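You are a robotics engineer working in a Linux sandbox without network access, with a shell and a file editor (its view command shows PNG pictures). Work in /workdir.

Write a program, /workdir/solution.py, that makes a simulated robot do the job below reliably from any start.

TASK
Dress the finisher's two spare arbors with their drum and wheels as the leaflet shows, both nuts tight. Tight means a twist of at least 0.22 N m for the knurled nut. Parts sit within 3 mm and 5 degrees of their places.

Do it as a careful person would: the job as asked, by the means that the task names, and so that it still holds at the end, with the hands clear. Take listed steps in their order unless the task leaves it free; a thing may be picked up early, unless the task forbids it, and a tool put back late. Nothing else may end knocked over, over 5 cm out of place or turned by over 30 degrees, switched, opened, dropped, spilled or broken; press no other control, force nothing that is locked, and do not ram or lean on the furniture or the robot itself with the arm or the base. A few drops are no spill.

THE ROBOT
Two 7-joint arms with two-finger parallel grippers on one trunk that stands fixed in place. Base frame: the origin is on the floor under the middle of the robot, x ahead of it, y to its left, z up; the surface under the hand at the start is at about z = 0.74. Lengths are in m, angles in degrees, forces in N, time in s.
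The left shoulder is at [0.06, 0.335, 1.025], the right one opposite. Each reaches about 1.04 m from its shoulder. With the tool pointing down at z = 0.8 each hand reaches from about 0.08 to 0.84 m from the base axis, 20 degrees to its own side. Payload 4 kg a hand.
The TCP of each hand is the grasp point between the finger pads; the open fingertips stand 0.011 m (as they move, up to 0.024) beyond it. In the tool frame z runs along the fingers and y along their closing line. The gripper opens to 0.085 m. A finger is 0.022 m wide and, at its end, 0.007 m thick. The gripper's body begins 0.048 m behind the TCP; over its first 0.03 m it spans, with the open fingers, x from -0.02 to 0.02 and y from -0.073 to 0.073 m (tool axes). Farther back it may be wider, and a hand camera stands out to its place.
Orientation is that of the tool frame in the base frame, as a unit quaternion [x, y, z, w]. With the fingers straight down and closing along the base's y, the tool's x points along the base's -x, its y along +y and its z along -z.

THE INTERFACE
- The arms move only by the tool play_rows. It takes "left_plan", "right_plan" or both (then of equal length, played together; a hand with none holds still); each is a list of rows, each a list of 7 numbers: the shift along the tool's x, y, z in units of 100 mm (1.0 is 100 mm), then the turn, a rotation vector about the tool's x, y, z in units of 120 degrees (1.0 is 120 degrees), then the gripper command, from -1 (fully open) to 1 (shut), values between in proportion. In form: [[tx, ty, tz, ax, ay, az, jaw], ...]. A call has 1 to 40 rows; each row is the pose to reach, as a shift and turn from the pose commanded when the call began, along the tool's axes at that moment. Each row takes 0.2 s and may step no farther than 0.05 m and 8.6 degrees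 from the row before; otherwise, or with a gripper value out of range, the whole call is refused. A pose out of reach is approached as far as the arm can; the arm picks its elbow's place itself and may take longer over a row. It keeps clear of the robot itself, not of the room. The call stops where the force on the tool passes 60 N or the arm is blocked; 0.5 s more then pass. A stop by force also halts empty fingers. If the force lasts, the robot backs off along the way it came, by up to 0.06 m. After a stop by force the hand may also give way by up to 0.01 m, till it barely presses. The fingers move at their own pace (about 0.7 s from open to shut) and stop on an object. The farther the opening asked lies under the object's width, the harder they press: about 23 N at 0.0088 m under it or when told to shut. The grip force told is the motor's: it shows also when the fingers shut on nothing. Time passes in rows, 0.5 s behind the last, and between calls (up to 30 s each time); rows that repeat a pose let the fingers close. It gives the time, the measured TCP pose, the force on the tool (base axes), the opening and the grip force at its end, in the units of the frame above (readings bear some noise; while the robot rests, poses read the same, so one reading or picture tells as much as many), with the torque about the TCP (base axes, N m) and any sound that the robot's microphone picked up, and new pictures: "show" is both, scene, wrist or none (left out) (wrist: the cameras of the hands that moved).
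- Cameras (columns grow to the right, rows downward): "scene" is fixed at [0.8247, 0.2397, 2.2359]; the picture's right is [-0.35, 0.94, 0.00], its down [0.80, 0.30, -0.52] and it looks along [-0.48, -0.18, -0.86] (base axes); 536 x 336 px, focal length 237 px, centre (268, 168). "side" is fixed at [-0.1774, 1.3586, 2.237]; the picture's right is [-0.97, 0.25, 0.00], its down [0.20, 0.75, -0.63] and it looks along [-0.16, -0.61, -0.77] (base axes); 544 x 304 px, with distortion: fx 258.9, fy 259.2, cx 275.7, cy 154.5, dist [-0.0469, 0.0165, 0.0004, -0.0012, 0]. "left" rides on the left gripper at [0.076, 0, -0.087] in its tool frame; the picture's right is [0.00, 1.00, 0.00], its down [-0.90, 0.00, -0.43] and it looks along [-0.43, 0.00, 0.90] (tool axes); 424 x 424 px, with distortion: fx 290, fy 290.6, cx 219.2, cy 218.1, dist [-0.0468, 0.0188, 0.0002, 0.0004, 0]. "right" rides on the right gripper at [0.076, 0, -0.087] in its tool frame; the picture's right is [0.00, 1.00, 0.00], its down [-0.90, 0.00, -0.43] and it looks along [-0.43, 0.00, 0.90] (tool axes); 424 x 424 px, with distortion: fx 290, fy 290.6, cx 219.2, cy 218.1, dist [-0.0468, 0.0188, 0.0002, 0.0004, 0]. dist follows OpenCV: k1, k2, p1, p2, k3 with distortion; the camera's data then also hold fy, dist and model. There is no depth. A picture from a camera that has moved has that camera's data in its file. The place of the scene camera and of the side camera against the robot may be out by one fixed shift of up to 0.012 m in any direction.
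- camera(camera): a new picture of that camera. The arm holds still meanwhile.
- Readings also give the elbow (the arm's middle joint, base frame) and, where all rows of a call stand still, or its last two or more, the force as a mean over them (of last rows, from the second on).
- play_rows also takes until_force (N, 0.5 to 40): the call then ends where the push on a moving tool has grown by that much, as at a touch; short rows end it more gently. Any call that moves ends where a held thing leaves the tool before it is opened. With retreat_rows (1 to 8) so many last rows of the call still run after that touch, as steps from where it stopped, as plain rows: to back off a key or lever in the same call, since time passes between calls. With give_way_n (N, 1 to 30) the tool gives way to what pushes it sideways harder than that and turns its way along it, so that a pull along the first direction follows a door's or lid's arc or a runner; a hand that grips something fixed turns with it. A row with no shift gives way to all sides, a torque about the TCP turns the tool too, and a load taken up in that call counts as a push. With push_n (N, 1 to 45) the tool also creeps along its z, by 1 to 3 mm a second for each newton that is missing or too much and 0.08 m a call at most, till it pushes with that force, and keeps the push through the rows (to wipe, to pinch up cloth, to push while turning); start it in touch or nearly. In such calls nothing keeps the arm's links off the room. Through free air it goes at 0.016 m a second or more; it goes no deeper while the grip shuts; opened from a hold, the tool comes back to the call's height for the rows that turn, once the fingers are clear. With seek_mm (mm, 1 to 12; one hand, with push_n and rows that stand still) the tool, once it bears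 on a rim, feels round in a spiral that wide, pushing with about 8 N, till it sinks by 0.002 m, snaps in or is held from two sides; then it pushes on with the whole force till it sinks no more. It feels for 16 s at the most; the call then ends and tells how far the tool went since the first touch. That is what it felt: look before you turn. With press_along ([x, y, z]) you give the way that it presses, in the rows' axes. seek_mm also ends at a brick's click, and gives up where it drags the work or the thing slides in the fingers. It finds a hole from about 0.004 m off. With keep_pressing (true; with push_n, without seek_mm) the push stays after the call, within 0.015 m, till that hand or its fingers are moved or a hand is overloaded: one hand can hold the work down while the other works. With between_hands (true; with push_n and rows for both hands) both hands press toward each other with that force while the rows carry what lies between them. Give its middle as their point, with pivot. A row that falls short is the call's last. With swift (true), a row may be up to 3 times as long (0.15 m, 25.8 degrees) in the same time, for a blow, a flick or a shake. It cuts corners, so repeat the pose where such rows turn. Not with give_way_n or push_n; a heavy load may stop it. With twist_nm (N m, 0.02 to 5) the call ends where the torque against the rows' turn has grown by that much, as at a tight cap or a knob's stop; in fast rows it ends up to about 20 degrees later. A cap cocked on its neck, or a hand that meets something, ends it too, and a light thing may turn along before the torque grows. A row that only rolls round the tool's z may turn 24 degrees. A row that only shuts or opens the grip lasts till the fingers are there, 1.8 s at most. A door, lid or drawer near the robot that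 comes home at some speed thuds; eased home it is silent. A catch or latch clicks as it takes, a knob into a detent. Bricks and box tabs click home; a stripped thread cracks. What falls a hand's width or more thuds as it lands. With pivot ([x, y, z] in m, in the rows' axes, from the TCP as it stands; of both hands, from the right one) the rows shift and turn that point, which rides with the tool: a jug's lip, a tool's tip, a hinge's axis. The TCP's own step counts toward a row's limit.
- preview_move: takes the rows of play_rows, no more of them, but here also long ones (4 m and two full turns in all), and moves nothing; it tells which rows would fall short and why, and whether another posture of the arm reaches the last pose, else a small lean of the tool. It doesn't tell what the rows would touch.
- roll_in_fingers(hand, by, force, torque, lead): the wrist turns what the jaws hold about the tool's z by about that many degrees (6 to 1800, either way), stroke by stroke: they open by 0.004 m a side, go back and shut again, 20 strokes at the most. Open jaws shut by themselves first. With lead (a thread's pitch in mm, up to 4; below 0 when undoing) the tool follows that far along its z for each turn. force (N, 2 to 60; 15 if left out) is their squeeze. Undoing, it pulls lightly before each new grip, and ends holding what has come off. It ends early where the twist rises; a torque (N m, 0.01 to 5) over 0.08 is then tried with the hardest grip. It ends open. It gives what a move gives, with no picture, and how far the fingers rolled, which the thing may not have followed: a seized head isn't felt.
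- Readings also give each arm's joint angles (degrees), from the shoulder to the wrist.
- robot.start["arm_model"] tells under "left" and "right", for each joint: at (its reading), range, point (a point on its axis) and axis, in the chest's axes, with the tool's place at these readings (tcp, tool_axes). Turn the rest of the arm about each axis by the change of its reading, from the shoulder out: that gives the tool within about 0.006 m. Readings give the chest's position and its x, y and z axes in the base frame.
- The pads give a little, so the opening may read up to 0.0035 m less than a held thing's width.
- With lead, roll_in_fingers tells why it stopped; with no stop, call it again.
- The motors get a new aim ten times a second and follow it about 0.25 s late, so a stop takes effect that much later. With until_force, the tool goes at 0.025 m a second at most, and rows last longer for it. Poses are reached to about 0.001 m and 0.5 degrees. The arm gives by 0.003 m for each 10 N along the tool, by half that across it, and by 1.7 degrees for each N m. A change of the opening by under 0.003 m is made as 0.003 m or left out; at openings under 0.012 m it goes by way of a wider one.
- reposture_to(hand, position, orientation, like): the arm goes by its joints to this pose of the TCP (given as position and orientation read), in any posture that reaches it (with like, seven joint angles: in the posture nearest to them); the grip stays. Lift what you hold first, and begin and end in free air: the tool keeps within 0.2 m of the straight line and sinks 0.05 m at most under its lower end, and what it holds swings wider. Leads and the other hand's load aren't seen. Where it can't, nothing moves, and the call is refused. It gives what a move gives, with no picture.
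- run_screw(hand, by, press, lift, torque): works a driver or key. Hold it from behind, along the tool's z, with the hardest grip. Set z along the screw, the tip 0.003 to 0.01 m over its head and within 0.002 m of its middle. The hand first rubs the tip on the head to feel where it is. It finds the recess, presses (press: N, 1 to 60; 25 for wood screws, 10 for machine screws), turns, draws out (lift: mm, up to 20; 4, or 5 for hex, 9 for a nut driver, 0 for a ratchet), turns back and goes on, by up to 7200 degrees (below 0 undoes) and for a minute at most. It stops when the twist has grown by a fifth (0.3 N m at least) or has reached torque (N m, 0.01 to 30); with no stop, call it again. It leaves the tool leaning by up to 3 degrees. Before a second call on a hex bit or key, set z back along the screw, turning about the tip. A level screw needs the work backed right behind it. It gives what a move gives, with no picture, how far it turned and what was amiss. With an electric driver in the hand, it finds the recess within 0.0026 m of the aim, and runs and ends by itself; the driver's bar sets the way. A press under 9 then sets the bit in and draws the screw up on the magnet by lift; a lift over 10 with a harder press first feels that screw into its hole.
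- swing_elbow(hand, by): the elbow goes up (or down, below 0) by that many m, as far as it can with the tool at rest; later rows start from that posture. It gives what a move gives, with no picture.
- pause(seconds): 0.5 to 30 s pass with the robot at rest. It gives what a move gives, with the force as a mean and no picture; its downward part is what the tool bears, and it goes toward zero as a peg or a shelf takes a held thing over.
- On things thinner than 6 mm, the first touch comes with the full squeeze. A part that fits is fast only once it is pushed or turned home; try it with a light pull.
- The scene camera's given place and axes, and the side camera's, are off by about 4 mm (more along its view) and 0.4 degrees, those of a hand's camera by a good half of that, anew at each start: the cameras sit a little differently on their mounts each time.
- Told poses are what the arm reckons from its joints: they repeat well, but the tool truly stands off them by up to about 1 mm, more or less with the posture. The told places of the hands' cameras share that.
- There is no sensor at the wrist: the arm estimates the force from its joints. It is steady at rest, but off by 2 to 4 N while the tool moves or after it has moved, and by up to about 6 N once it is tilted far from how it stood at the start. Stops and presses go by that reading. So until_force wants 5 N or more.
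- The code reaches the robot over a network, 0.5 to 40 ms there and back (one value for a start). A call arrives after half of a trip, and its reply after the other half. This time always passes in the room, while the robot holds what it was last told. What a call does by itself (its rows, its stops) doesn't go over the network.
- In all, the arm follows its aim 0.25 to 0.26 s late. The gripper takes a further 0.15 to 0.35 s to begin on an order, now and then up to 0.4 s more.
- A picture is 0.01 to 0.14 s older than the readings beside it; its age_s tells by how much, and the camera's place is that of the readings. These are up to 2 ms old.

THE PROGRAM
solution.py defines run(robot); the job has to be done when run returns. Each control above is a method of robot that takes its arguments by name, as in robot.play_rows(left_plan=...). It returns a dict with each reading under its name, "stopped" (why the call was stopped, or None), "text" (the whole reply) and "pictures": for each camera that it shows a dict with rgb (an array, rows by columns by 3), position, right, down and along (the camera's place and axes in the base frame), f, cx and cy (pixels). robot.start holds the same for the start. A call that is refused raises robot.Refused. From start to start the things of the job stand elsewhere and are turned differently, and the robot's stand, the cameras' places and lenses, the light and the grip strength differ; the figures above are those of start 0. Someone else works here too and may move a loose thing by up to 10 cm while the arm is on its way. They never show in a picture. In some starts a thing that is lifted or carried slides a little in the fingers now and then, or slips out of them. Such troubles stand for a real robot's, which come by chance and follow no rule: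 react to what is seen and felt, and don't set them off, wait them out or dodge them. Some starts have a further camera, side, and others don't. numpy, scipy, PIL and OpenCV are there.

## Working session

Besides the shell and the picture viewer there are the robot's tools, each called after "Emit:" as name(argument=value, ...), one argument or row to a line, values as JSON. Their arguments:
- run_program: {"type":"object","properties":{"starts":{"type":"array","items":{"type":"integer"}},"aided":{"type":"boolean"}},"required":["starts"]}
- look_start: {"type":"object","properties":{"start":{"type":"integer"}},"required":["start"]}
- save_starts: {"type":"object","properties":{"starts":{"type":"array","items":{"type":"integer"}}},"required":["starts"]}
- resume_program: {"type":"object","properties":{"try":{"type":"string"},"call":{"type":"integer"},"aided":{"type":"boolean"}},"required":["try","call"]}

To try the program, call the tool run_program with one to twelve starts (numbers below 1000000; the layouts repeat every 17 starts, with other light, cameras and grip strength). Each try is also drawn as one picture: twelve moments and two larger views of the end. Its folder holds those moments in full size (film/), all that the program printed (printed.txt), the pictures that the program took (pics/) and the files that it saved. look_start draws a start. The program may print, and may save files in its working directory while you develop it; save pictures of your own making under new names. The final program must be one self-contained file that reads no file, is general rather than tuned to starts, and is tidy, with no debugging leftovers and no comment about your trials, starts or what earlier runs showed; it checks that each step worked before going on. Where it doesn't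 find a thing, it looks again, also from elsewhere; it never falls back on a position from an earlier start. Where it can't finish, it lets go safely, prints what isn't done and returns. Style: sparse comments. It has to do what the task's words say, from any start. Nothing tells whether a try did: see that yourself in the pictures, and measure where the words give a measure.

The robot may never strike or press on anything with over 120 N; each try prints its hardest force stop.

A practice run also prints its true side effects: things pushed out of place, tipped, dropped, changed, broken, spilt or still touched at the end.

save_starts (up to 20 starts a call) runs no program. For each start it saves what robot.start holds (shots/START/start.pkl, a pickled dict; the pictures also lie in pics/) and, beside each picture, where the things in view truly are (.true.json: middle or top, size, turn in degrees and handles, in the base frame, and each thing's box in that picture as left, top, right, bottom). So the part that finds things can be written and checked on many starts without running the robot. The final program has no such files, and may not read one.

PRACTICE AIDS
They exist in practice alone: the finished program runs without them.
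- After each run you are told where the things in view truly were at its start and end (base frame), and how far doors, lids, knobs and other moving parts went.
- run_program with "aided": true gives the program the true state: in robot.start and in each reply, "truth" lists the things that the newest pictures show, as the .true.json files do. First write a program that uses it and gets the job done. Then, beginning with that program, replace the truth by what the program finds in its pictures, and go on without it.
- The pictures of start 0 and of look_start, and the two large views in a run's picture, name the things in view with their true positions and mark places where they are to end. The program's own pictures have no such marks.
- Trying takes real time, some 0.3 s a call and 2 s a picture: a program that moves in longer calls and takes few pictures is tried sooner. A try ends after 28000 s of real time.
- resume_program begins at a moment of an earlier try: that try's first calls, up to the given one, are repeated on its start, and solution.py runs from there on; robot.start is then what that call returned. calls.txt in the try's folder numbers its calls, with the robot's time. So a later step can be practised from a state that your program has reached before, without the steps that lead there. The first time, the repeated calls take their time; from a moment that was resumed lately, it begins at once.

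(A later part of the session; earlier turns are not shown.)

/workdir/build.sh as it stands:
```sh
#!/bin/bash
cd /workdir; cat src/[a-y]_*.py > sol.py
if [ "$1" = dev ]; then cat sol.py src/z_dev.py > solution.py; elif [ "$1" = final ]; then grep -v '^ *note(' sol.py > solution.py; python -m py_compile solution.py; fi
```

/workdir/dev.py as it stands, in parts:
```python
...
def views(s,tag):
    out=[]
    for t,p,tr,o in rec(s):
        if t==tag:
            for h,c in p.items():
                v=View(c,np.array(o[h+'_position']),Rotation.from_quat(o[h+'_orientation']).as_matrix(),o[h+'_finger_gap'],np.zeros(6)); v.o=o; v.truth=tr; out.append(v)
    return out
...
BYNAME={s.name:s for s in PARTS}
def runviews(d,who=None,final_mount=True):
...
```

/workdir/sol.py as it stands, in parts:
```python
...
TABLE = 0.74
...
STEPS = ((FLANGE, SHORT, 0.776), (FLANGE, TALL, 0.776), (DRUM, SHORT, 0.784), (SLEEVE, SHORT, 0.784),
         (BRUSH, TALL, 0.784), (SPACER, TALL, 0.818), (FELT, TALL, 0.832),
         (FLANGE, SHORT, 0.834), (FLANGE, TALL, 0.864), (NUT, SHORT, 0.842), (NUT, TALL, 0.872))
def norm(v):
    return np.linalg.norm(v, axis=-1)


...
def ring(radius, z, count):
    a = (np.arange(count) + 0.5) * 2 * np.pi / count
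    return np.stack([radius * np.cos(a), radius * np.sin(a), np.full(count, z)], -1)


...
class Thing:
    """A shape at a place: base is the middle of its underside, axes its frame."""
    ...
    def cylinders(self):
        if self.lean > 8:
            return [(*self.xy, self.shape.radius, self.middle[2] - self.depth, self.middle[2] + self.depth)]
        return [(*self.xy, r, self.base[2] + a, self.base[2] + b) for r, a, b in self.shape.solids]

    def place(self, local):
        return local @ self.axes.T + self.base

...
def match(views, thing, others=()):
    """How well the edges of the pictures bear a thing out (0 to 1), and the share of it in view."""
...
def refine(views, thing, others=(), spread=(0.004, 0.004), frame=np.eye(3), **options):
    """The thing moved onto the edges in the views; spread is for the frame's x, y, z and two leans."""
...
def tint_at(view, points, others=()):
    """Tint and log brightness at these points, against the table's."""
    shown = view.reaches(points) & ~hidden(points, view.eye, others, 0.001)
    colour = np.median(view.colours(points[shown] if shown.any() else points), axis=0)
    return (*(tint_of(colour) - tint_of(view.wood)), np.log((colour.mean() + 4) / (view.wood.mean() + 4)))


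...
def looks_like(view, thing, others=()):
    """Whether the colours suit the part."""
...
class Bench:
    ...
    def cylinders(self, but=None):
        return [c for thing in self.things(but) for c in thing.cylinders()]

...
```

```bash
cd /workdir && cat src/c_bench.py src/d_arm.py
```

```text
# ---------------------------------------------------------------- the bench

def looks_like(view, thing, others=()):
    """Whether the colours suit the part."""
    shape, sight = thing.shape, unit(view.eye - thing.middle)
    thing = thing.facing(sight)

    def face(radius, z):
        return tint_at(view, thing.place(ring(radius, z, 32)), others)

    end_on = thing.lean < 45 and thing.axes[:, 2] @ sight > 0.5
    if end_on:
        red, green, light = face((shape.circles[0][0] + shape.circles[1][0]) / 2, shape.height)
    else:
        wall = thing.place(ring(shape.radius, shape.height / 2, 32))
        red, green, light = tint_at(view, wall[(wall - thing.middle) @ sight > 0.4 * shape.radius], others)
    if shape is FELT:
        return red < -0.42 and green < -0.48
    if shape is BRUSH:
        return red > -0.27 and light > face(0.035, 0.023)[2] + 0.3
    if shape is SLEEVE:
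        return red > 0.08
    if shape is SPACER:
        return green > -0.15 and red < 0.1 and (green > 0.2 or light > 0.35)
    grey = -0.5 < red < -0.1 and -0.56 < green < -0.13
    if shape is DRUM:
        return grey and (face(0.0195, 0.05)[2] < light - 0.1 if end_on else light < 0.1)
    return grey and (shape is NUT or light > -0.4)


def overlap(a, b):
    return norm(a.xy - b.xy) < 0.85 * (a.shape.radius + b.shape.radius)


def intersect(a, b):
    """Whether two things would share space."""
    for one, other in ((a, b), (b, a)):
        local = (np.vstack([one.surface(), one.middle]) - other.base) @ other.axes
        for radius, bottom, top in other.shape.solids:
            if ((norm(local[:, :2]) < radius - 0.003) & (local[:, 2] > bottom + 0.002)
                    & (local[:, 2] < top - 0.002)).any():
                return True
    return False


def surface_at(views, points):
    """Per view: whether the points are in sight, and the three surface masks there."""
    seen = np.array([view.sees(points) for view in views])
    masks = np.array([sample(view.surfaces, view.project(points)) > 0.5 for view in views])
    return seen, np.moveaxis(masks, -1, 0) & seen


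class Bench:
    """What is known of the bench: the plate, its arbors, the parts and whatever else is in the way."""
    CELL = 0.005
    XS, YS = np.arange(0.15, 1.15, CELL), np.arange(-0.9, 0.8, CELL)

    def __init__(self):
        self.views = []
        self.plate = self.front = None
        self.arbors = {}
        self.loose = []
        self.fitted = []
        self.pegs = []
        self.clutter = np.zeros((0, 3))
        self.bare = self.free = self.paper = self.unseen = np.zeros((len(self.XS), len(self.YS)), bool)

    def things(self, but=None):
        return [t for t in (*self.arbors.values(), *self.fitted, *self.loose) if t is not but]

    def cylinders(self, but=None):
        return [c for thing in self.things(but) for c in thing.cylinders()]

    def cell(self, xy):
        return tuple(int(np.abs(axis - value).argmin()) for axis, value in zip((self.XS, self.YS), xy))

    def on_plate(self, points, margin=0.0):
        middle, lengthwise = self.plate
        offset = points[..., :2] - middle
        return ((np.abs(offset @ lengthwise) < PLATE_SIZE[0] / 2 + margin)
                & (np.abs(offset @ (lengthwise[::-1] * (1, -1))) < PLATE_SIZE[1] / 2 + margin))

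    def on_top(self, xy):
        """Whether a place is on the bench, and not on a leaflet with its pictures of the parts."""
        return xy[0] > self.front and not self.paper[self.cell(xy)]

    def find_arbors(self):
        xs, ys = np.arange(0.2, 1.0, 0.002), np.arange(-0.7, 0.6, 0.002)
        seen, (_, _, blue) = surface_at(self.views, plane(xs, ys, PLATE_TOP))
        blue = ndimage.binary_fill_holes(ndimage.binary_closing(blue.sum(0) > 0.4 * seen.sum(0), iterations=3))
        labels, count = ndimage.label(ndimage.binary_opening(blue, iterations=3))
        options = []
        for label in range(1, count + 1):
            i, j = np.nonzero(labels == label)
            middle, size, angle = cv2.minAreaRect(np.stack([xs[i], ys[j]], 1).astype(np.float32))
            if abs(max(size) - PLATE_SIZE[0]) > 0.04 or abs(min(size) - PLATE_SIZE[1]) > 0.03:
                continue
            angle = np.radians(angle + (90 if size[1] > size[0] else 0))
            for side in (-1, 1):
                half = side * ARBOR_SPACING / 2 * np.array([np.cos(angle), np.sin(angle)])
                options.append([refine(self.views, Thing(shape, (*(middle + sign * half), TABLE)))
                                for shape, sign in ((SHORT, 1), (TALL, -1))])
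        if not options:
            return False
        self.set_arbors(*max(options, key=lambda pair: pair[0].score + pair[1].score))
        return True

    def set_arbors(self, short, tall):
        self.arbors = {SHORT: short, TALL: tall}
        self.plate = (short.xy + tall.xy) / 2, unit(short.xy - tall.xy)

    def map_surfaces(self):
        seen, (bare, grey, _) = surface_at(self.views, plane(self.XS, self.YS, TABLE))
        self.bare = bare.any(0)
        self.unseen = ~seen.any(0)
        self.front = self.XS[np.argmax(self.bare.sum(1) > 0.5 * seen.any(0).sum(1) + 10)]
        grey = ndimage.binary_closing(grey.any(0) & ~self.bare, iterations=2)
        grey &= ~self.on_plate(plane(self.XS, self.YS, TABLE), 0.03) & (self.XS > self.front + 0.05)[:, None]
        self.paper = ndimage.binary_opening(grey, np.ones((15, 15)))
        self.paper = ndimage.binary_dilation(self.paper, iterations=8, mask=grey)

    def map_clutter(self):
        """Points on all that is not bare table nor a known thing; leaflets and walls rise steeply."""
        grid = plane(self.XS, self.YS, TABLE)
        standing = ~self.bare & ~self.unseen & ~self.on_plate(grid, 0.01) & (self.XS > self.front + 0.03)[:, None]
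        cylinders = self.cylinders()
        board, taken = np.zeros_like(standing), ~self.bare
        for thing in self.things():
            distance = norm(grid[..., :2] - thing.xy)
            taken &= (distance > thing.shape.radius + 0.015) | (thing.shape in (FLANGE, SHORT, TALL))
            standing &= distance > thing.shape.radius + 0.006
            board |= (distance < 0.062) & (thing.shape is FLANGE)
        self.free = ~ndimage.binary_dilation(ndimage.binary_opening(taken, np.ones((2, 2))), iterations=2)
        board &= standing
        standing &= ~board
        points = grid[standing]
        blank = np.array([hidden(points, view.eye, cylinders, 0.006) | ~view.sees(points) for view in self.views])
        standing[standing] = ~blank.all(0)
        points = grid[ndimage.binary_opening(standing, np.ones((3, 3)))]
        layers = [grid[board] + 0.008 * UP]
        for height in (0.008, 0.02, 0.035, 0.05):
            points = points[~surface_at(self.views, points + (height - 0.006) * UP)[1][0].any(0)]
            layers.append(points + height * UP)
        depth = np.cumsum(np.cumsum(self.paper, 0) > 0, 0) * self.CELL
        for share in (0.25, 0.5, 0.75, 1.0):
            layers.append((grid + np.minimum(1.6 * depth, 0.3)[..., None] * share * UP)[depth > 0][::3])
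        layers.append(grid[self.on_plate(grid, 0.002)] + (PLATE_TOP - TABLE) * UP)
        self.clutter = np.vstack(layers)

    def search(self, views, shape, z, known):
        """Upright parts of this shape with the underside at z, best first."""
        others = [c for thing in known for c in thing.cylinders()]
        found = []
        for view in views:
            for guess in candidates(view, [resting(shape, z)], *view.field(), 8):
                if (self.on_top(guess.xy) and not any(overlap(guess, t) for t in known)
                        and all(norm(t.xy - guess.xy) > 0.008 for t in found) and looks_like(view, guess, others)):
                    found.append(self.confirm(views, guess, others))
        best = []
        for thing in sorted(found, key=lambda t: -t.score):
            if thing.score > 0.5 and not any(overlap(thing, t) for t in best):
                best.append(thing)
        return best

    def search_astray(self, views, shape, known, area=None):
        """A part that may have fallen: on the table or on something, upright, leaning or on its side."""
        others = [c for thing in known for c in thing.cylinders()]
        tops = {round(c[4], 3) for thing in self.fitted for c in thing.cylinders() if c[2] > 0.026}
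        models = [resting(shape, z) for z in {TABLE, 0.748, PUCK_TOP, 0.764, 0.776, 0.79} | tops]
        if shape.radius > 1.5 * shape.height:
            models += [resting(shape, z, 25, heading) for z in (TABLE, PLATE_TOP) for heading in range(0, 360, 45)]
        else:
            models += [resting(shape, z, 90, heading) for z in (TABLE, PLATE_TOP) for heading in range(0, 180, 15)]
            models += [resting(shape, TABLE, 40, heading) for heading in range(0, 360, 45)]

        def possible(thing):
            return not any(intersect(thing, t) for t in known if overlap(thing, t))

        fits = []
        for view in views:
            guesses = [guess for guess in candidates(view, models, *(area or view.field()), 4)
                       if self.on_top(guess.xy) and looks_like(view, guess, others) and possible(guess)]
            for guess in guesses[:12]:
                showing = [v for v in views if guess.outline(v, others)[2] > 0.45]
                if showing:
                    free = refine(showing, guess, others, (0.006, 0.006, 0.008, 0.2, 0.2, 0.2),
                                  windows=(9, 7, 5, 3, 2, 2))
                    best = self.settled(showing, free, known)
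                    best.score -= 0.1 * (len(showing) < 2) + 0.2 * any(norm(best.xy - t.xy) < 0.008 for t in known)
                    fits.append(best)
        fits = [thing.facing(UP) for thing in fits
                if thing.score > 0.36 and thing.middle[2] - thing.depth > TABLE - 0.005 and possible(thing)]
        return max(fits, key=lambda thing: thing.score, default=None)

    def settled(self, views, thing, known):
        """The thing squarely on table, plate or peg, unless the views clearly tell otherwise."""
        others = [c for t in known for c in t.cylinders()]
        heading = np.degrees(np.arctan2(thing.axes[1, 2], thing.axes[0, 2])) + 90
        raised = self.on_plate(thing.xy) or any(norm(thing.xy - peg) < 0.014 for peg in self.pegs)
        guess = resting(thing.shape, PUCK_TOP if raised else TABLE, 90 * (thing.lean > 45), heading)
        square = refine(views, guess.moved(thing.middle * (1, 1, 0)), others, (0.004, 0.004, 1e-5, 1e-4, 1e-4, 0.1))
        props = np.vstack([self.clutter] + [t.surface() for t in known])[:, :2]
        propped = norm(props - thing.xy).min() < max(thing.shape.radius, thing.shape.height / 2) + 0.008
        if thing.score > square.score * (1.08 if propped else 1.5):
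            return thing
        square.score = max(1.08 * square.score, 0.85 * thing.score)
        return square

    @staticmethod
    def confirm(views, guess, others):
        """The guess as fitted in each view that shows it, averaged."""
        shares = np.array([guess.outline(view, others)[2] for view in views])
        fits = [refine([view], guess, others, windows=(5, 3, 2))
                for view, share in zip(views, shares) if share > max(0.9 * shares.max(), 0.5)]
        if not fits:
            return Thing(guess.shape, guess.base)
        scores = np.array([max(t.score, 0.01) for t in fits])
        return Thing(guess.shape, np.average([t.base for t in fits], 0, scores ** 2),
                     score=(scores.max() + scores.mean()) / 2)

    def find_parts(self, wanted):
        """Look through the overview pictures for the wanted parts; returns those still missing."""
        self.loose = []
        missing = []
        for shape in (BRUSH, FELT, SLEEVE, DRUM, FLANGE, NUT, SPACER):
            count = wanted.count(shape)
            if count:
                found = self.search(self.views, shape, PUCK_TOP if shape is FLANGE else TABLE, self.things())
                self.loose += found[:count]
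                missing += [shape] * (count - len(found))
        self.pegs = [thing.xy for thing in self.loose if thing.shape is FLANGE]
        return missing

    def obstacles(self, but=None, extra=()):
        return np.vstack([self.clutter] + [thing.surface() for thing in (*self.things(but), *extra)])

    def free_spots(self, shape, arms):
        """Places on bare table with room for this shape; first the best of those near all these arms."""
        grid = plane(self.XS, self.YS, TABLE)
        free = self.free.copy()
        for thing in self.things():
            free &= norm(grid[..., :2] - thing.xy) > thing.shape.radius
        room = ndimage.distance_transform_edt(free) * self.CELL - shape.radius
        far = sum(norm(grid[..., :2] - arm.shoulder[:2]) > 0.66 for arm in arms)
        merit = np.minimum(room, 0.07) - 0.1 * norm(grid[..., :2] - (0.42, -0.03)) - far
        usable = (room > 0.012) & (grid[..., 0] > 0.349) & (far < len(arms))
        while usable.any():
            spot = grid[usable][merit[usable].argmax()]
            yield spot
            usable &= norm(grid - spot) > 0.035


def clearance(points, position, axes, gap):
    """Least distance of the hand from the points, on its way in along its z; below 0 if it cuts them."""
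    local = (points - position) @ axes
    boxes = hand_boxes(gap)
    boxes[:, 0, 2] = -0.5
    outside = np.maximum(boxes[:, None, 0] - local, local - boxes[:, None, 1])
    return (norm(np.maximum(outside, 0)) + np.minimum(outside.max(-1), 0)).min(initial=1.0)


# ---------------------------------------------------------------- the arms

class Failure(Exception):
    """A step can't be finished."""


class Arm:
    UPPER, FORE, WRIST, REACH = 0.4208, 0.3143, 0.31, 0.722

    def __init__(self, robot, name):
        self.robot, self.name = robot, name
        self.side = 1 if name == 'left' else -1
        self.shoulder = np.array([0.06, 0.335 * self.side, 1.025])
        self.mount = np.zeros(6)
        self.calibrated = False
        self.load = None
        self.opening = 0.085
        self.read(robot.start)

    def read(self, reply):
        self.reply = reply
        self.position = np.array(reply[self.name + '_position'], float)
        self.axes = Rotation.from_quat(reply[self.name + '_orientation']).as_matrix()
        yaw = np.degrees(np.arctan2(-self.axes[0, 1], self.axes[1, 1]))
        wound = self.easy_yaw(self.position) - self.side * reply[self.name + '_joint angles'][6]
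        self.yaw = wound + (yaw - wound + 180) % 360 - 180
        self.tilt = np.degrees(np.arctan2(-self.axes[2, 0], -self.axes[2, 2]))
        self.gap = reply[self.name + '_finger_gap']
        self.squeeze = reply[self.name + '_finger_force']
        self.stopped = reply.get('stopped') or next((key for key in reply if 'out of reach' in key), '')

    def blocked(self):
        return self.stopped and 'out of reach' not in self.stopped

    def easy_yaw(self, point):
        """The yaw that leaves the last joint in the middle of its range."""
        x, y = (point - self.shoulder[:len(point)])[:2]
        return np.degrees(np.arctan2(y, x)) + 180 * self.side

    def has_room(self, position, wrist):
        """Whether the wrist keeps off the trunk and the parked arm, and does not stick out sideways."""
        dx, dy, _ = wrist - REST[-self.side]
        return (wrist[0] > 0.16 and np.hypot(max(dx, 0), dy) > 0.2
                and self.side * wrist[1] < max(0.42, self.side * position[1] + 0.03))

    def reaches(self, position, yaw, tilt=0.0):
        axes = attitude(yaw, tilt)
        wrist = position - self.WRIST * axes[:, 2]
        span = wrist - self.shoulder
        length = norm(span)
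        if not (0.29 < length < self.REACH and self.has_room(position, wrist)):
            return False
        line = span / length
        along = (self.UPPER ** 2 - self.FORE ** 2 + length ** 2) / (2 * length)
        elbow = along * line + np.sqrt(self.UPPER ** 2 - along ** 2) * unit(UP - line[2] * line)
        forearm = unit(span - elbow)
        bend = np.degrees(np.arccos(forearm @ axes[:, 2]))
        roll = np.degrees(np.arccos(np.clip(-unit(np.cross(forearm, axes[:, 2])) @ axes[:, 1], -1, 1)))
        return 20 < bend < 108 and roll < 142 and abs(yaw - self.easy_yaw(position)) < 142

    def within_reach(self, position, axes):
        span = position - self.WRIST * axes[:, 2] - self.shoulder
        excess = norm(span[:2]) - np.sqrt(max((self.REACH + 0.005) ** 2 - span[2] ** 2, 0))
        return position - max(excess, 0) * unit(span * (1, 1, 0))

    def play(self, rows, **options):
        jaw = float(np.clip(1 - 2 * self.opening / 0.085, -1, 1))
        plan = [[*map(float, row), jaw] for row in rows]
        self.read(self.robot.play_rows(**{self.name + '_plan': plan}, **options))

    def move(self, position=None, yaw=None, tilt=None, step=0.04, hold=0, **options):
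        """Go straight to a pose; returns whether the hand got there without a stop."""
        start = np.array([*self.position, self.yaw, self.tilt])
        goal = np.array([*(self.position if position is None else position),
                         self.yaw if yaw is None else yaw, self.tilt if tilt is None else tilt], float)
        way = goal - start
        roll = Rotation.from_matrix(attitude(self.yaw, self.tilt).T @ self.axes).as_rotvec(degrees=True)
        count = int(max(norm(way[:3]) / step, (norm(way[3:]) + norm(roll)) / 7.5)) + 1
        if count + hold > 40 or abs(way[3]) > 160:
            half = start + way / 2
            return (self.move(half[:3], *half[3:], step, **options)
                    and self.move(goal[:3], *goal[3:], step, hold, **options))
        rows = []
        for share in np.linspace(0, 1, count + 1)[1:]:
            pose = start + share * way
            axes = attitude(*pose[3:]) @ Rotation.from_rotvec((1 - share) * roll, degrees=True).as_matrix()
            shift = (self.within_reach(pose[:3], axes) - self.position) @ self.axes
            rows.append([*(shift * 10), *Rotation.from_matrix(self.axes.T @ axes).as_rotvec(degrees=True) / 120])
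        self.play(rows + rows[-1:] * hold, **options)
        return not self.stopped

    def settle(self, position, yaw, tilt=0.0, **options):
        """Move, then take out what is left of the error."""
        arrived = self.move(position, yaw, tilt, hold=1, **options)
        if arrived and norm(self.position - position) > 0.0003:
            arrived = self.move(position, yaw, tilt, hold=1, **options)
        return arrived

    def feel(self, position, force=8, **options):
        """A slow straight move that ends at a touch; returns the way left."""
        self.move(position, step=0.005, hold=1, until_force=force, **options)
        return norm(self.position - position)

    def rise(self, height=TRAVEL_HEIGHT):
        if self.position[2] > height - 0.003:
            return True
        if self.position[2] < 0.85 and abs(self.tilt) > 5 and not self.move(
                self.position - self.axes[:, 2] * 0.06, step=0.025):
            return False
        return self.move((*self.position[:2], height), tilt=min(self.tilt, 0), step=0.03)

    def raise_elbow(self):
        """Long turns of the wrist swing the elbow out, where it could meet a wall."""
        sideways = unit(np.cross(self.position - self.WRIST * self.axes[:, 2] - self.shoulder, UP))
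        if abs((self.reply[self.name + '_elbow'] - self.shoulder) @ sideways) > 0.07:
            self.read(self.robot.swing_elbow(hand=self.name, by=0.25))

    def travel(self, position, yaw, tilt=0.0):
        """Up and across, to above the position."""
        goal = (*position[:2], max(position[2], TRAVEL_HEIGHT))
        if not self.rise():
            return False
        self.raise_elbow()
        if abs(self.tilt - tilt) > 30 and not (self.move(tilt=0) and self.move(goal, yaw, 0)) and self.blocked():
            return False
        if not self.move(goal, yaw, tilt) and not self.blocked() and self.unfold():
            self.move(goal, yaw, tilt)
        return not self.stopped

    def grip(self, opening):
        self.opening = min(opening, 0.085)
        for _ in range(3):
            before = self.gap
            self.play([[0] * 6] * 2)
            if abs(self.gap - self.opening) < 0.002 or (self.squeeze > 10 and abs(self.gap - before) < 0.002):
                break

    def holds(self, shape):
        return self.squeeze > 2 and -0.0075 < self.gap - shape.grip_width < 0.003

    def unfold(self):
        """Go by the joints to the usual working posture; returns whether there was a way."""
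        yaw = 150 * self.side
        like = [-10 if self.side > 0 else 17, 20, 0, 85, 0, 75, 30]
        for x in (0.42, 0.47, 0.37):
            try:
                self.read(self.robot.reposture_to(
                    hand=self.name, position=[x, 0.34 * self.side, 1.04], like=like,
                    orientation=Rotation.from_matrix(attitude(yaw)).as_quat().tolist()))
                return True
            except self.robot.Refused:
                self.move(self.position + 0.04 * UP)
        return False

    def park(self):
        if norm(self.position - REST[self.side]) < 0.02:
            return
        parked = self.travel(REST[self.side], 180 * self.side)
        if not parked or abs(self.reply[self.name + '_elbow'][1] - self.shoulder[1]) > 0.12:
            parked = self.unfold() and self.travel(REST[self.side], 180 * self.side) or parked
        if not parked:
            raise Failure(f'the {self.name} arm does not get out of the way')

    def view(self):
        picture = self.robot.camera(camera=self.name)['pictures'][self.name]
        return View(picture, self.position, self.axes, self.gap, self.mount)

    def take(self, thing):
        """Keep how a thing sits between the pads, which square it up and squash it if it is soft."""
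        shape = thing.shape
        x, _, z = axis = unit(thing.axes[:, 2] @ self.axes * (1, 0, 1))
        squash = min((self.gap + 0.001) / shape.grip_width, 1) if shape in (DRUM, SLEEVE) else 1
        self.load = Thing(shape, (thing.middle - self.position) @ self.axes - axis * shape.height / 2,
                          np.array([[z, 0, x], [0, squash, 0], [-x, 0, z]]))

    def held(self):
        return Thing(self.load.shape, self.position + self.axes @ self.load.base, self.axes @ self.load.axes)

    def upright_tilt(self):
        """The tilt of the hand at which the load stands upright."""
        x, _, z = self.load.axes[:, 2]
        return (np.degrees(np.arctan2(-x, -z)) + 115) % 180 - 115

    def pose_for(self, base, yaw, tilt=None):
        """Position, yaw and tilt that bring the load's lowest point to base."""
        tilt = self.upright_tilt() if tilt is None else tilt
        axes = attitude(yaw, tilt)
        load = Thing(self.load.shape, axes @ self.load.base, axes @ self.load.axes)
        return base + load.depth * UP - load.middle, yaw, tilt

    def inspect_load(self):
        """Measure how the load sits in the fingers; returns whether it was made out."""
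        self.take(self.held())
        views, expected = [self.view()], self.held()
        best = refine(views, expected, (), (0.0003, 0.001, 0.003, 0.015, 0.03), self.axes, windows=(8, 5, 3, 2, 2))
        margin = 0.04
        for x, z, lean in product((-0.006, 0, 0.006), (0, 0.006), (-0.25, 0, 0.25)):
            start = expected.moved(self.axes @ (x, 0, z), self.axes[:, 1] * lean)
            other = refine(views, start, (), (0.005, 0.001, 0.005, 0.015, 0.15), self.axes,
                           windows=(10, 7, 5, 3, 2, 2))
            if other.score > best.score + margin:
                best, margin = other, 0.0
        if best.score > 0.3:
            self.take(best)
        return best.score

    def spin(self, turn, step=22, **options):
        """Turn the hand about its z, clockwise from above for a positive turn."""
        angles = np.linspace(0, turn, int(abs(turn) / step) + 2)[1:]
        self.play([[0, 0, 0, 0, 0, angle / 120] for angle in angles], **options)


def calibrate(arm, things, yaws, others=(), height=None):
    """Look at upright things from several sides, which tells their places and the camera's mount."""
    groups = []
    for thing in things:
        above = (*thing.xy, height or thing.base[2] + thing.shape.height + 0.012)
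        arm.rise()
        arm.opening = 0.085
        arm.travel(above, arm.easy_yaw(thing.xy) + yaws[0])
        views = []
        for yaw in yaws:
            arm.move(above, arm.easy_yaw(thing.xy) + yaw, 0, hold=2)
            views.append(arm.view())
        groups.append(views)
        yaws = yaws[::-1]

    def placed(x):
        return [thing.moved((*shift, 0)) for thing, shift in zip(things, x[6:].reshape(-1, 2))]

    def sightings(x):
        for thing, views in zip(placed(x), groups):
            for view in views:
                view.remount(x[:6])
                yield view, thing

    x = fit(sightings, [0.002, 0.002, 0.003] + [0.004] * 3 + [0.004] * 2 * len(things), others,
            windows=(12, 8, 5, 3, 2, 2))
    if min(match([view], thing, others)[0] for view, thing in sightings(x)) < 0.33:
        return None
    arm.mount, arm.calibrated = x[:6], True
    return placed(x)
```

```bash
cd /workdir && cat dev.py src/z_dev.py ed.py an.py; ls runs | tail -80; ls runs/034_start54
```

```text
import pickle, numpy as np, cv2, glob
from mont import mont
def rec(s):
    return pickle.load(open(glob.glob(f'/workdir/runs/011_start{s}/rec.pkl')[0],'rb'))
from sol import *
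import sol, json, time
np.set_printoptions(precision=4,suppress=True,linewidth=200)
def views(s,tag):
    out=[]
    for t,p,tr,o in rec(s):
        if t==tag:
            for h,c in p.items():
                v=View(c,np.array(o[h+'_position']),Rotation.from_quat(o[h+'_orientation']).as_matrix(),o[h+'_finger_gap'],np.zeros(6)); v.o=o; v.truth=tr; out.append(v)
    return out
NAMES={'steel flange':FLANGE,'rubber drum':DRUM,'sanding sleeve':SLEEVE,'brush wheel':BRUSH,'felt wheel':FELT,'brass spacer':SPACER,'knurled nut':NUT}
def truth(vs):
    T={}
    for v in vs:
        for t in v.truth:
            if t['name'] in NAMES: T[(t['name'],round(t['centre'][0],2),round(t['centre'][1],2))]=Thing(NAMES[t['name']],(*t['centre'][:2],t['foot_top_z'][0]))
    return list(T.values())
def draw(v,things=(),others=(),ctr=None,half=212,sc=1,mask=False,col=(0,255,0)):
    u=np.array([212,212.]) if ctr is None else v.project(np.array(ctr,float))
    M=np.array([[sc,0,sc*(half-u[0])],[0,sc,sc*(half-u[1])]])
    im=v.rgb[...,::-1].copy()
    if mask: im[v.open==0]=im[v.open==0]*0.8+(0,0,70)
    im=np.clip(cv2.warpAffine(im,M,(int(2*half*sc),)*2,flags=cv2.INTER_CUBIC),0,255).astype(np.uint8)
    for t in things:
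        p=t.outline(v,others)[0]
        for q in v.project(t.place(p))@M[:,:2].T+M[:,2]: cv2.circle(im,(int(q[0]*16),int(q[1]*16)),10,col,-1,cv2.LINE_AA,4)
    return im
import os
from cam import load as _load
BYNAME={s.name:s for s in PARTS}
def runviews(d,who=None,final_mount=True):
    d=glob.glob(f'/workdir/runs/{d}*')[0]; R=pickle.load(open(d+'/rec.pkl','rb'))
    files={}
    for f in sorted(glob.glob(d+'/pics/*_left.png')+glob.glob(d+'/pics/*_right.png'))[2:]: files[len(files)]=f
    out=[]
    for k,r in enumerate(R['rec']):
        if who and r['who'] not in who: continue
        c=_load(files[k]); assert norm(c['position']-r['eye'])<0.001,(k,files[k])
        v=View(c,r['position'],r['axes'],r['gap'],R['mounts'][r['hand']=='right']); v.r=r; v.truth=r['truth']; v.arbors=[Thing(s,b) for s,b in zip((SHORT,TALL),R['arbors'])]; v.file=files[k]
        v.load=r['load'] and Thing(BYNAME[r['load'][0]],r['position']+r['axes']@r['load'][1],r['axes']@r['load'][2])
        out.append(v)
    return out
def true_things(v):
    return [Thing(NAMES[t['name']],np.array(t['centre'])-(0,0,NAMES[t['name']].height/2),score=t['tilt']) for t in v.truth if t['name'] in NAMES]
def true_near(v,p): return min(true_things(v),key=lambda t:norm(t.middle-p))
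class _Fake:
    def __init__(s): s.start=pickle.load(open('/workdir/shots/0/start.pkl','rb'))
def rebuild(run):
    """Job with the bench as after the first survey of that run."""
    job=Job(_Fake()); vs=runviews(run,('overview',))[:6]; b=job.bench
    b.views=vs; b.set_arbors(*vs[0].arbors); b.map_surfaces(); b.find_parts([s[0] for s in STEPS]); b.map_clutter()
    return job


# ---- development wrapper
import pickle, traceback, time
np.set_printoptions(precision=4, suppress=True, linewidth=200)
_LOG = []; _REC = []; _TRACE = []; _STATE = {'t': 0, 'n': 0, 'truth': [], 'job': None}
def _fmt(x):
    if isinstance(x, tuple): return ' '.join(_fmt(y) for y in x)
    if isinstance(x, np.ndarray): return '[' + ' '.join(('%.1f' if abs(x).max() > 1.3 or abs(x[-1]) < 0.3 and abs(x).max() > 0.09 else '%.4f') % y for y in x) + ']'
    if isinstance(x, (float, np.floating)): return '%.4g' % x
    return str(x)
def note(*a):
    _LOG.append('%5.0f #%d ' % (_STATE['t'], _STATE['n']) + ' '.join(_fmt(x) for x in a).replace('\n', ' | '))
    job = _STATE['job']
    if a[0] in ('load', 'down', 'seek', 'started') and job.worker.load and _STATE['truth']:
        h = job.worker.held()
        t = min(_STATE['truth'], key=lambda t: norm(np.array(t['centre']) - h.middle))
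        if a[0] == 'load': _LOG[-1] += ' err %.1f %.1f %.1f tilt %s' % (*((h.middle - t['centre']) * 1000), t['tilt'])
    if a[0] in ('on', 'hunt') and _STATE['truth']:
        import inspect
        L = inspect.stack()[1].frame.f_locals; h = L.get('best') or L.get('found') or L['part']
        T = [t for t in _STATE['truth'] if t['name'].endswith(h.shape.name)]
        if T:
            t = min(T, key=lambda t: norm(np.array(t['centre']) - h.middle))
            _LOG[-1] += ' err %.1f %.1f %.1f tilt %s' % (*((h.middle - t['centre']) * 1000), t['tilt'])
class _Robot:
    def __init__(s, r): s._r = r; s.start = r.start; s.Refused = r.Refused
    def __getattr__(s, name):
        f = getattr(s._r, name)
        def call(**kw):
            _STATE['n'] += 1
            try: o = f(**kw)
            except s.Refused as e:
                note('REFUSED', name, e); raise
            _STATE['t'] = o.get('t', _STATE['t'])
            if 'right_elbow' in o: _TRACE.append((_STATE['n'], name, {k: o[k] for k in o if k.split('_')[0] in ('left', 'right')}))
            if o.get('pictures'): _STATE['truth'] = o.get('truth', [])
            odd = {k[:40]: str(v)[:90] for k, v in o.items() if v and ('reach' in k or k == 'heard')}
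            if name != 'swing_elbow' and (odd or (o.get('stopped') and 'until_force' not in kw)): note('!', name[:4], str(o.get('stopped')).split('hand): ')[-1][:60], odd or '')
            return o
        return call
_view = Arm.view
def _keep(arm):
    v = _view(arm)
    import inspect
    _REC.append(dict(n=_STATE['n'], who=inspect.stack()[1].function, hand=arm.name, position=arm.position, axes=arm.axes, gap=arm.gap,
                     mount=arm.mount, truth=_STATE['truth'], eye=v.told_eye, load=arm.load and (arm.load.shape.name, arm.load.base, arm.load.axes)))
    return v
Arm.view = _keep
_init = Job.__init__
def _init2(s, r): _init(s, r); _STATE['job'] = s
Job.__init__ = _init2
_run = run
def run(robot):
    try: _run(_Robot(robot))
    except Exception: note(traceback.format_exc()); print(traceback.format_exc()[-600:])
    job = _STATE['job']
    open('log.txt', 'w').write('\n'.join(_LOG) + '\n')
    pickle.dump(dict(rec=_REC, trace=_TRACE, arbors=[a.base for a in job.bench.arbors.values()], mounts=[a.mount for a in job.arms]), open('rec.pkl', 'wb'))
    print('t %.0f calls %d cpu %.0f' % (_STATE['t'], _STATE['n'], time.process_time()))
# ---- fault injection: FAULTS = [(part name, nth pick of it, height over table, tilt, (x, y) or None)]
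FAULTS = []; where_n = 8
_picks = {}
_pick = Job.pick
def _pick2(s, part, grasp):
    ok = _pick(s, part, grasp)
    if not ok: return ok
    name = part.shape.name; _picks[name] = _picks.get(name, 0) + 1
    for n, k, h, tilt, where in FAULTS:
        if (n, k) == (name, _picks[name]):
            arm = grasp.arm
            xy = arm.position[:2]
            if where == 'free': xy = max(islice(s.bench.free_spots(arm.load.shape, [arm]), where_n), key=lambda p: norm(p[:2] - arm.shoulder[:2]))[:2]
            elif where is not None: xy = s.bench.arbors[where[0]].xy + where[1:]
            yaw = arm.easy_yaw(xy) + min(range(-130, 131, 10), key=lambda t: abs(t) + 1000 * sum(
                not arm.reaches(np.array([*xy, z]), arm.easy_yaw(xy) + t, tilt) for z in (TABLE + h, 0.96)))
            arm.travel((*xy, 0.96), yaw, tilt)
            arm.move((*xy, TABLE + h), yaw, tilt, hold=1)
            o = arm.opening; arm.grip(0.085); arm.grip(o)
            note('FAULT', name, xy, h, tilt)
            return s.carries(arm)
    return ok
Job.pick = _pick2
A,B,C,D,E,Z=['/workdir/src/'+n+'.py' for n in 'a_head b_vision c_bench d_arm e_job z_dev'.split()]
def sub(f, a, b):
    s=open(f).read(); assert s.count(a)==1, (f,a,s.count(a))
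    open(f,'w').write(s.replace(a,b))
def between(f, a, z, b):
    s=open(f).read(); assert s.count(a)==1, (f,a,s.count(a))
    i=s.index(a); j=s.index(z,i+len(a))
    open(f,'w').write(s[:i]+b+s[j:])
import sys,glob,re
for f in sorted(glob.glob(f'/workdir/runs/{sys.argv[1]}*/log.txt')):
    L=open(f).read().split('\n'); out=[]; c=dict(relay=0,seek=0); rolls=[]; peaks=[]; on=[]
    for l in L:
        w=l.split()
        if len(w)<3: continue
        k=w[2]; l=re.sub(r'; the comm[^{]*',' ',l).replace('knurled ','').replace('brass ','').replace('sanding ','').replace('rubber ','').replace(' wheel','')
        l=' '.join(l.split()[1:])[:120]
        if k=='put': c['relay']+=1; bad=abs(float(w[-1]))>13
        elif k=='seek': c['seek']+=1; bad=abs(float(w[3]))>0.0035
        elif k=='roll': rolls.append(w[3]); peaks.append([]); bad=False
        elif k=='last': peaks[-1].append(float(w[-1])); bad=False
        elif k=='!': bad=not('rose to the torque' in l or 'it sank' in l or 'left the tool' in l or 'torque grew' in l or "None {'heard': 'thud'}" in l)
        elif k=='load': bad=float(w[3])<0.5
        elif k=='on':
            m=re.search(r' (-?[\d.]+) \[(\S+) (\S+) (\S+)\] (\S+)',l); bad=float(m[1])<0.55 or (float(m[4])>1.5 and not('nut' in l and 9<float(m[4])<12)) or float(m[5])>3
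        elif k=='fetch': bad=float(w[-1])<0.004 or w[-5]!='0'
        elif k=='track': bad=w[3]=='None'
        elif k=='pregrasp': bad=float(w[3])<0.45
        else: bad=k not in('stroke','down','coarse')
        if bad: out.append(l)
    print('==',f.split('/')[3],c,'roll',rolls,'peak',[max(p,default=None) for p in peaks])
    for l in out[:int(sys.argv[2]) if len(sys.argv)>2 else 25]: print('  ',l)
002_start0
003_start0
004_start2
005_start0
006_start0
007_start0
008_start0
009_start0
010_start0
011_start17
011_start18
011_start19
011_start20
011_start21
011_start22
011_start23
011_start24
011_start25
012_start17
013_start17
014_start17
015_start36
016_start37
016_start39
016_start40
017_start37
018_start35
018_start38
019_start41
019_start42
019_start43
019_start44
019_start45
019_start46
019_start47
019_start48
019_start49
019_start50
020_start41
021_start41
022_start41
023_start41
024_start41
025_start45
026_start35
027_start45
028_start38
028_start40
028_start41
029_start38
029_start40
029_start41
030_start41
031_start41
032_start41
033_start40
033_start41
033_start42
033_start43
033_start48
034_start51
034_start52
034_start53
034_start54
034_start55
034_start56
034_start57
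034_start58
034_start59
034_start60
034_start61
034_start62
035_start58
036_start58
037_start58
038_start58
039_start58
040_start58
calls.txt
film
film.png
log.txt
pics
printed.txt
rec.pkl
solution.py
```

```bash
cd /workdir && cat runs/034_start54/log.txt | tail -50; for s in 019_start* 034_start* 033_start*; do :; done; grep -h ' on ' runs/034*/log.txt | awk '{ $1="";$2="";$3=""; print}' | sed 's/\[.*//' | awk '{n=$1; v=$NF; if(!(n in mn)||v<mn[n])mn[n]=v; if(v>mx[n])mx[n]=v; s[n]=s[n]" "v} END{for(n in mn) print n,mn[n],mx[n],s[n]}'
```

```text
  502 #302 pregrasp 0.85 [-0.8 -0.2 0.0]
  510 #309 load 0.76 [-0.7 -0.0 30.4] 0.4
  516 #312 down 0.001 [0.5555 -0.0655 0.8319]
  525 #318 on felt wheel 0.88 [0.1972 0.0883 -1.2319] 0.3
  525 #318 fetch flange [0.7337 0.0680 0.7560] 0 left 138 -12 0.0115
  537 #323 track 0.89 [-0.2 -0.3 0.0]
  542 #327 pregrasp 0.78 [-1.5 0.7 0.0]
  548 #331 put down [0.4050 -0.0300 0.7400] -30 -12
  560 #339 fetch flange [0.4054 -0.0304 0.7400] 0 right -139 0 0.0333
  569 #343 track 0.9 [0.5 -1.0 0.0]
  574 #347 pregrasp 0.79 [-0.5 -0.4 0.0]
  580 #351 ! play the held thing left the tool; the commanded pose is now the  
  581 #352 LOST flange [0.5555 0.0660 0.9595]
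  591 #358 on flange 0.47 [-0.0807 0.0193 -1.2749] 1.1
  591 #358 fetch flange [0.7171 -0.2021 0.7560] 0 right -169 0 0.0107
  596 #361 track 0.83 [-0.4 -0.0 0.0]
  602 #365 pregrasp 0.79 [-0.5 -0.3 0.0]
  610 #372 load 0.76 [-0.5 0.1 13.6] 0.5
  615 #375 down 0.0016 [0.5555 -0.0654 0.8646]
  625 #381 on flange 0.68 [0.0 0.6 0.3] 0.6
  625 #381 fetch knurled nut [0.6245 0.0200 0.7400] 0 right -168 0 0.0093
  632 #386 track 0.86 [-0.8 -0.2 0.0]
  637 #389 pregrasp 0.84 [-0.1 -0.5 0.0]
  645 #396 load 0.7 [-2.3 0.1 20.0] 1.5
  648 #399 down 0.0062 [0.5545 0.0667 0.8567]
  651 #400 ! play it sank and bears again, or is held from two sides; the comm 
  651 #400 seek 0.0007 [0.5536 0.0662 0.8512]
  660 #406 on knurled nut 0.64 [-0.2 0.2 10.6] 0.7
  817 #454 ! roll the twist at the wrist rose to the torque asked for 
  817 #454 roll 267 0.04 0.0479
  826 #460 ! play the torque grew by the amount asked; the commanded pose is n 
  826 #460 last 0.0316 29.8 0.03
  837 #466 on knurled nut 0.61 [-0.4 0.1 -0.0] 0.3
  837 #466 fetch knurled nut [0.4252 0.1396 0.7400] 0 right -128 0 0.0438
  844 #471 track 0.77 [0.4 0.1 0.0]
  850 #475 pregrasp 0.72 [-0.5 0.2 0.0]
  854 #479 ! play the held thing left the tool; the commanded pose is now the  {'heard': 'thud'}
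  854 #479 LOST knurled nut [0.4253 0.1409 0.9611]
  860 #484 hunt knurled nut [0.4271 0.1407 0.7400] 0 0.82
  860 #484 fetch knurled nut [0.4271 0.1407 0.7400] 0 right -128 0 0.043
  870 #487 track 0.75 [-1.4 -0.1 0.0]
  876 #491 pregrasp 0.75 [-0.0 -0.6 0.0]
  886 #499 load 0.64 [-0.3 -0.1 18.2] 1.4
  890 #502 down 0.0028 [0.5553 -0.0654 0.8833]
  900 #508 on knurled nut 0.62 [-0.1 -0.1 10.6] 0.4
 1054 #556 ! roll the twist at the wrist rose to the torque asked for 
 1054 #556 roll 254 0.1 0.0507
 1062 #562 ! play the torque grew by the amount asked; the commanded pose is n 
 1062 #562 last 0.0316 29.2 0.05
 1071 #568 on knurled nut 0.73 [0.0 0.0 0.2] 1.1
flange 0.39 0.92  0.85 0.87 0.84 0.68 0.88 0.91 0.86 0.73 0.86 0.9 0.83 0.75 0.87 0.89 0.47 0.68 0.87 0.89 0.86 0.71 0.88 0.88 0.85 0.77 0.87 0.88 0.39 0.83 0.68 0.89 0.9 0.43 0.78 0.87 0.88 0.85 0.79 0.87 0.92 0.86 0.73 0.89 0.89 0.86 0.71 0.88 0.89 0.84 0.68
sanding 0.77 0.85  0.81 0.83 0.81 0.85 0.83 0.77 0.8 0.85 0.79 0.77 0.77 0.83
felt 0.85 0.92  0.85 0.92 0.88 0.88 0.89 0.9 0.87 0.9 0.9 0.9 0.9 0.89
knurled 0.6 0.77  0.62 0.7 0.6 0.72 0.65 0.71 0.63 0.73 0.68 0.77 0.68 0.76 0.64 0.61 0.62 0.73 0.63 0.69 0.64 0.67 0.68 0.74 0.67 0.76 0.62 0.7 0.62 0.73 0.64 0.6 0.65 0.67 0.62 0.68 0.62 0.71 0.61 0.72 0.64 0.7 0.62 0.7 0.67 0.69 0.64 0.73 0.66 0.7
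rubber 0.75 0.8  0.77 0.76 0.8 0.76 0.76 0.77 0.76 0.77 0.78 0.77 0.76 0.75
brush 0.78 0.84  0.83 0.84 0.81 0.82 0.82 0.82 0.78 0.82 0.81 0.81 0.8 0.8
brass 0.61 0.77  0.61 0.73 0.71 0.72 0.75 0.73 0.72 0.77 0.68 0.74 0.74 0.7
```

```bash
cd /workdir && ./build.sh && cat > t19.py <<'EOF'
from dev import *
import re, sys
from multiprocessing import Pool
def pairs(run):
    vs=runviews(run,('find_on',))
    L=[l for l in open(glob.glob(f'runs/{run}*')[0]+'/log.txt') if l.split()[2:3]==['on']]
    out=[]
    byn={v.r['n']:i for i,v in enumerate(vs)}
    for l in L:
        m=re.match(r'\s*\d+ #(\d+) on (.*) (-?[\d.]+) \[(\S+) (\S+) (\S+)\] (\S+)',l)
        i=byn[int(m[1])]; p=vs[i-1:i+1]
        a=min(p[0].arbors,key=lambda a:norm(a.xy-p[0].tool[0][:2]))
        out.append((BYNAME[m[2]],a,p,float(m[3]),float(m[6])))
    return out
def look(views,shape,arbor,seat):
    tip=TABLE+arbor.shape.height
    others=[c for t in views[0].arbors for c in t.cylinders()]
    fits=[refine(views,Thing(shape,(*arbor.xy,z)),others,(0.001,0.001,0.003,0.05,0.05),windows=(6,4,3,2)) for z in np.arange(seat,tip+0.002,0.005)]
    fits=[f for f in fits if f.base[2]>seat-0.004] or fits
    return max(fits,key=lambda t:t.score),others
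def one(run):
    P=pairs(run); rows=[]; k=0; last={}
    for shape,a,p,score,dz in P:
        if k>=len(STEPS): break
        s,arb,seat=STEPS[k]
        if shape is not s:
            if k and shape is STEPS[k-1][0]: continue
            rows.append((run,'?',k,shape.name)); continue
        if a.shape is not arb: continue
        kinds=[('pos' if score>0.52 else 'LOW',p)]
        if arb in last: kinds.append(('neg',last[arb]))
        for kind,q in kinds:
            b,others=look(q,s,a,seat)
            r0,r1=s.circles[0][0],s.circles[1][0]
            tints=[np.mean([tint_at(v,b.place(ring(r0+f*(r1-r0),s.height,32)),others) for v in q],0) for f in (0.25,0.5,0.75)]
            rows.append((run,kind,k,s.name,b.score,(b.base[2]-seat)*1000,b.lean,[looks_like(v,b,others) for v in q],np.array(tints),[match([v],b,others)[0] for v in q]))
        if score>0.42 and dz<2.5: last[arb]=p; k+=1
    return rows
if __name__=='__main__':
    runs=[d.split('/')[1] for d in sorted(glob.glob('runs/019*')+glob.glob('runs/034*')+glob.glob('runs/033*')+glob.glob('runs/028*'))]
    with Pool(6) as pool: R=sum(pool.map(one,runs),[])
    pickle.dump(R,open('v/on.pkl','wb'))
    print([r for r in R if r[1]=='?'])
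    for k in range(11):
        for kind in ('pos','neg','LOW'):
            Q=[r for r in R if r[1]==kind and r[2]==k]
            if not Q: continue
            sc=np.array([r[4] for r in Q]); T=np.array([r[8] for r in Q])
            print(k,Q[0][3],kind,len(Q),'score %.2f..%.2f'%(sc.min(),sc.max()),'looks any/all',sum(any(r[7]) for r in Q),sum(all(r[7]) for r in Q),'dz %.1f..%.1f'%(min(r[5] for r in Q),max(r[5] for r in Q)))
            print('      ',' | '.join(' '.join('%.2f..%.2f'%(T[:,j,c].min(),T[:,j,c].max()) for c in range(3)) for j in range(3)))
EOF
nproc; time python t19.py
```

```text
2
[]
0 flange pos 30 score 0.84..0.90 looks any/all 30 30 dz -2.2..-0.3
       -0.30..-0.23 -0.35..-0.26 0.41..0.60 | -0.30..-0.23 -0.35..-0.26 0.45..0.63 | -0.31..-0.23 -0.35..-0.26 0.46..0.63
1 flange pos 30 score 0.86..0.92 looks any/all 30 30 dz -2.6..-0.2
       -0.30..-0.24 -0.36..-0.25 0.48..0.73 | -0.30..-0.24 -0.36..-0.25 0.49..0.75 | -0.31..-0.24 -0.36..-0.25 0.49..0.75
2 rubber drum pos 26 score 0.75..0.80 looks any/all 26 26 dz -0.9..0.3
       -0.29..-0.23 -0.33..-0.24 0.32..0.66 | -0.30..-0.22 -0.34..-0.24 0.39..0.69 | -0.30..-0.22 -0.34..-0.22 0.45..0.72
2 rubber drum neg 26 score 0.05..0.10 looks any/all 3 0 dz -1.0..59.6
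       -0.47..-0.26 -0.58..-0.37 0.08..0.30 | -0.45..-0.23 -0.65..-0.35 0.09..0.30 | -0.46..-0.24 -0.67..-0.36 0.08..0.32
3 sanding sleeve pos 25 score 0.75..0.86 looks any/all 25 25 dz -3.6..0.4
       0.21..0.35 -0.21..-0.13 -0.87..-0.17 | 0.24..0.36 -0.19..-0.14 -0.57..-0.00 | 0.16..0.36 -0.21..-0.13 -0.43..0.04
3 sanding sleeve neg 25 score 0.41..0.48 looks any/all 0 0 dz -3.6..-2.5
       -0.42..-0.17 -0.42..-0.10 -0.41..-0.05 | -0.48..-0.22 -0.43..-0.09 -0.35..0.00 | -0.51..-0.24 -0.43..-0.09 -0.28..0.02
4 brush wheel pos 25 score 0.78..0.84 looks any/all 25 25 dz -2.0..-0.6
       -0.07..-0.02 -0.02..0.04 0.12..0.39 | -0.10..-0.04 -0.02..0.06 0.16..0.47 | -0.08..-0.03 0.00..0.07 0.16..0.47
4 brush wheel neg 25 score 0.05..0.11 looks any/all 9 1 dz -0.6..14.5
       -0.30..-0.24 -0.36..-0.24 0.44..0.67 | -0.32..-0.24 -0.46..-0.25 0.42..0.67 | -0.38..-0.26 -0.62..-0.29 0.30..0.63
5 brass spacer pos 25 score 0.61..0.79 looks any/all 25 25 dz -1.9..-0.0
       -0.13..-0.03 0.48..0.68 0.00..0.30 | -0.13..-0.03 0.50..0.75 0.07..0.33 | -0.13..-0.02 0.40..0.67 0.05..0.31
5 brass spacer neg 25 score 0.14..0.21 looks any/all 7 0 dz 0.2..3.4
       -0.06..-0.01 -0.01..0.07 -0.35..0.05 | -0.07..-0.02 -0.01..0.05 -0.14..0.21 | -0.10..-0.02 -0.02..0.07 -0.08..0.36
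6 felt wheel pos 25 score 0.85..0.92 looks any/all 25 25 dz -1.7..-0.8
       -0.67..-0.57 -0.76..-0.67 -0.16..0.16 | -0.66..-0.58 -0.76..-0.65 -0.12..0.20 | -0.68..-0.59 -0.76..-0.63 -0.10..0.23
6 felt wheel neg 25 score 0.04..0.08 looks any/all 0 0 dz 0.3..9.7
       -0.11..-0.06 -0.15..-0.05 -0.50..-0.26 | -0.10..-0.06 -0.15..-0.00 -0.51..-0.28 | -0.12..-0.06 -0.16..0.02 -0.53..-0.32
7 flange pos 23 score 0.79..0.86 looks any/all 23 23 dz -1.5..-0.6
       -0.30..-0.24 -0.33..-0.25 0.19..0.46 | -0.31..-0.23 -0.33..-0.26 0.19..0.45 | -0.30..-0.24 -0.33..-0.26 0.22..0.47
7 flange neg 26 score 0.35..0.40 looks any/all 16 6 dz -1.1..1.0
       -0.29..-0.24 -0.33..-0.25 0.11..0.44 | -0.29..-0.16 -0.31..-0.28 -0.62..-0.20 | -0.22..-0.04 -0.31..-0.24 -0.61..-0.17
7 flange LOW 3 score 0.39..0.47 looks any/all 2 1 dz -1.3..-0.1
       -0.28..-0.27 -0.34..-0.27 0.32..0.50 | -0.26..-0.25 -0.31..-0.29 -0.54..-0.16 | -0.16..-0.07 -0.29..-0.27 -0.50..-0.20
8 flange pos 25 score 0.63..0.79 looks any/all 25 25 dz -1.0..0.6
       -0.30..-0.24 -0.34..-0.26 0.24..0.44 | -0.31..-0.24 -0.34..-0.26 0.30..0.47 | -0.31..-0.24 -0.34..-0.26 0.30..0.50
8 flange neg 25 score 0.17..0.22 looks any/all 25 25 dz 3.5..5.3
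       -0.65..-0.55 -0.73..-0.57 -0.12..0.23 | -0.27..-0.21 -0.40..-0.18 0.32..0.71 | -0.28..-0.21 -0.36..-0.15 0.40..0.79
9 knurled nut pos 49 score 0.60..0.78 looks any/all 49 49 dz -1.2..10.9
       -0.33..-0.27 -0.36..-0.29 -1.17..-0.49 | -0.33..-0.27 -0.36..-0.30 -1.14..-0.51 | -0.33..-0.26 -0.36..-0.31 -1.10..-0.49
9 knurled nut neg 49 score 0.18..0.53 looks any/all 49 49 dz -3.1..5.7
       -0.31..-0.24 -0.34..-0.25 -0.18..0.40 | -0.30..-0.24 -0.32..-0.25 -0.38..0.40 | -0.31..-0.17 -0.33..-0.25 -0.48..0.41
10 knurled nut pos 50 score 0.59..0.76 looks any/all 50 50 dz -0.2..11.1
       -0.33..-0.25 -0.34..-0.27 -1.08..-0.63 | -0.32..-0.25 -0.35..-0.28 -1.06..-0.59 | -0.33..-0.25 -0.35..-0.28 -0.99..-0.56
10 knurled nut neg 50 score 0.15..0.21 looks any/all 50 50 dz 3.9..6.2
       -0.30..-0.24 -0.33..-0.25 0.20..0.42 | -0.32..-0.24 -0.33..-0.26 0.20..0.44 | -0.31..-0.24 -0.33..-0.25 0.21..0.44
real	1m26.355s
user	2m45.447s
sys	0m1.238s
```

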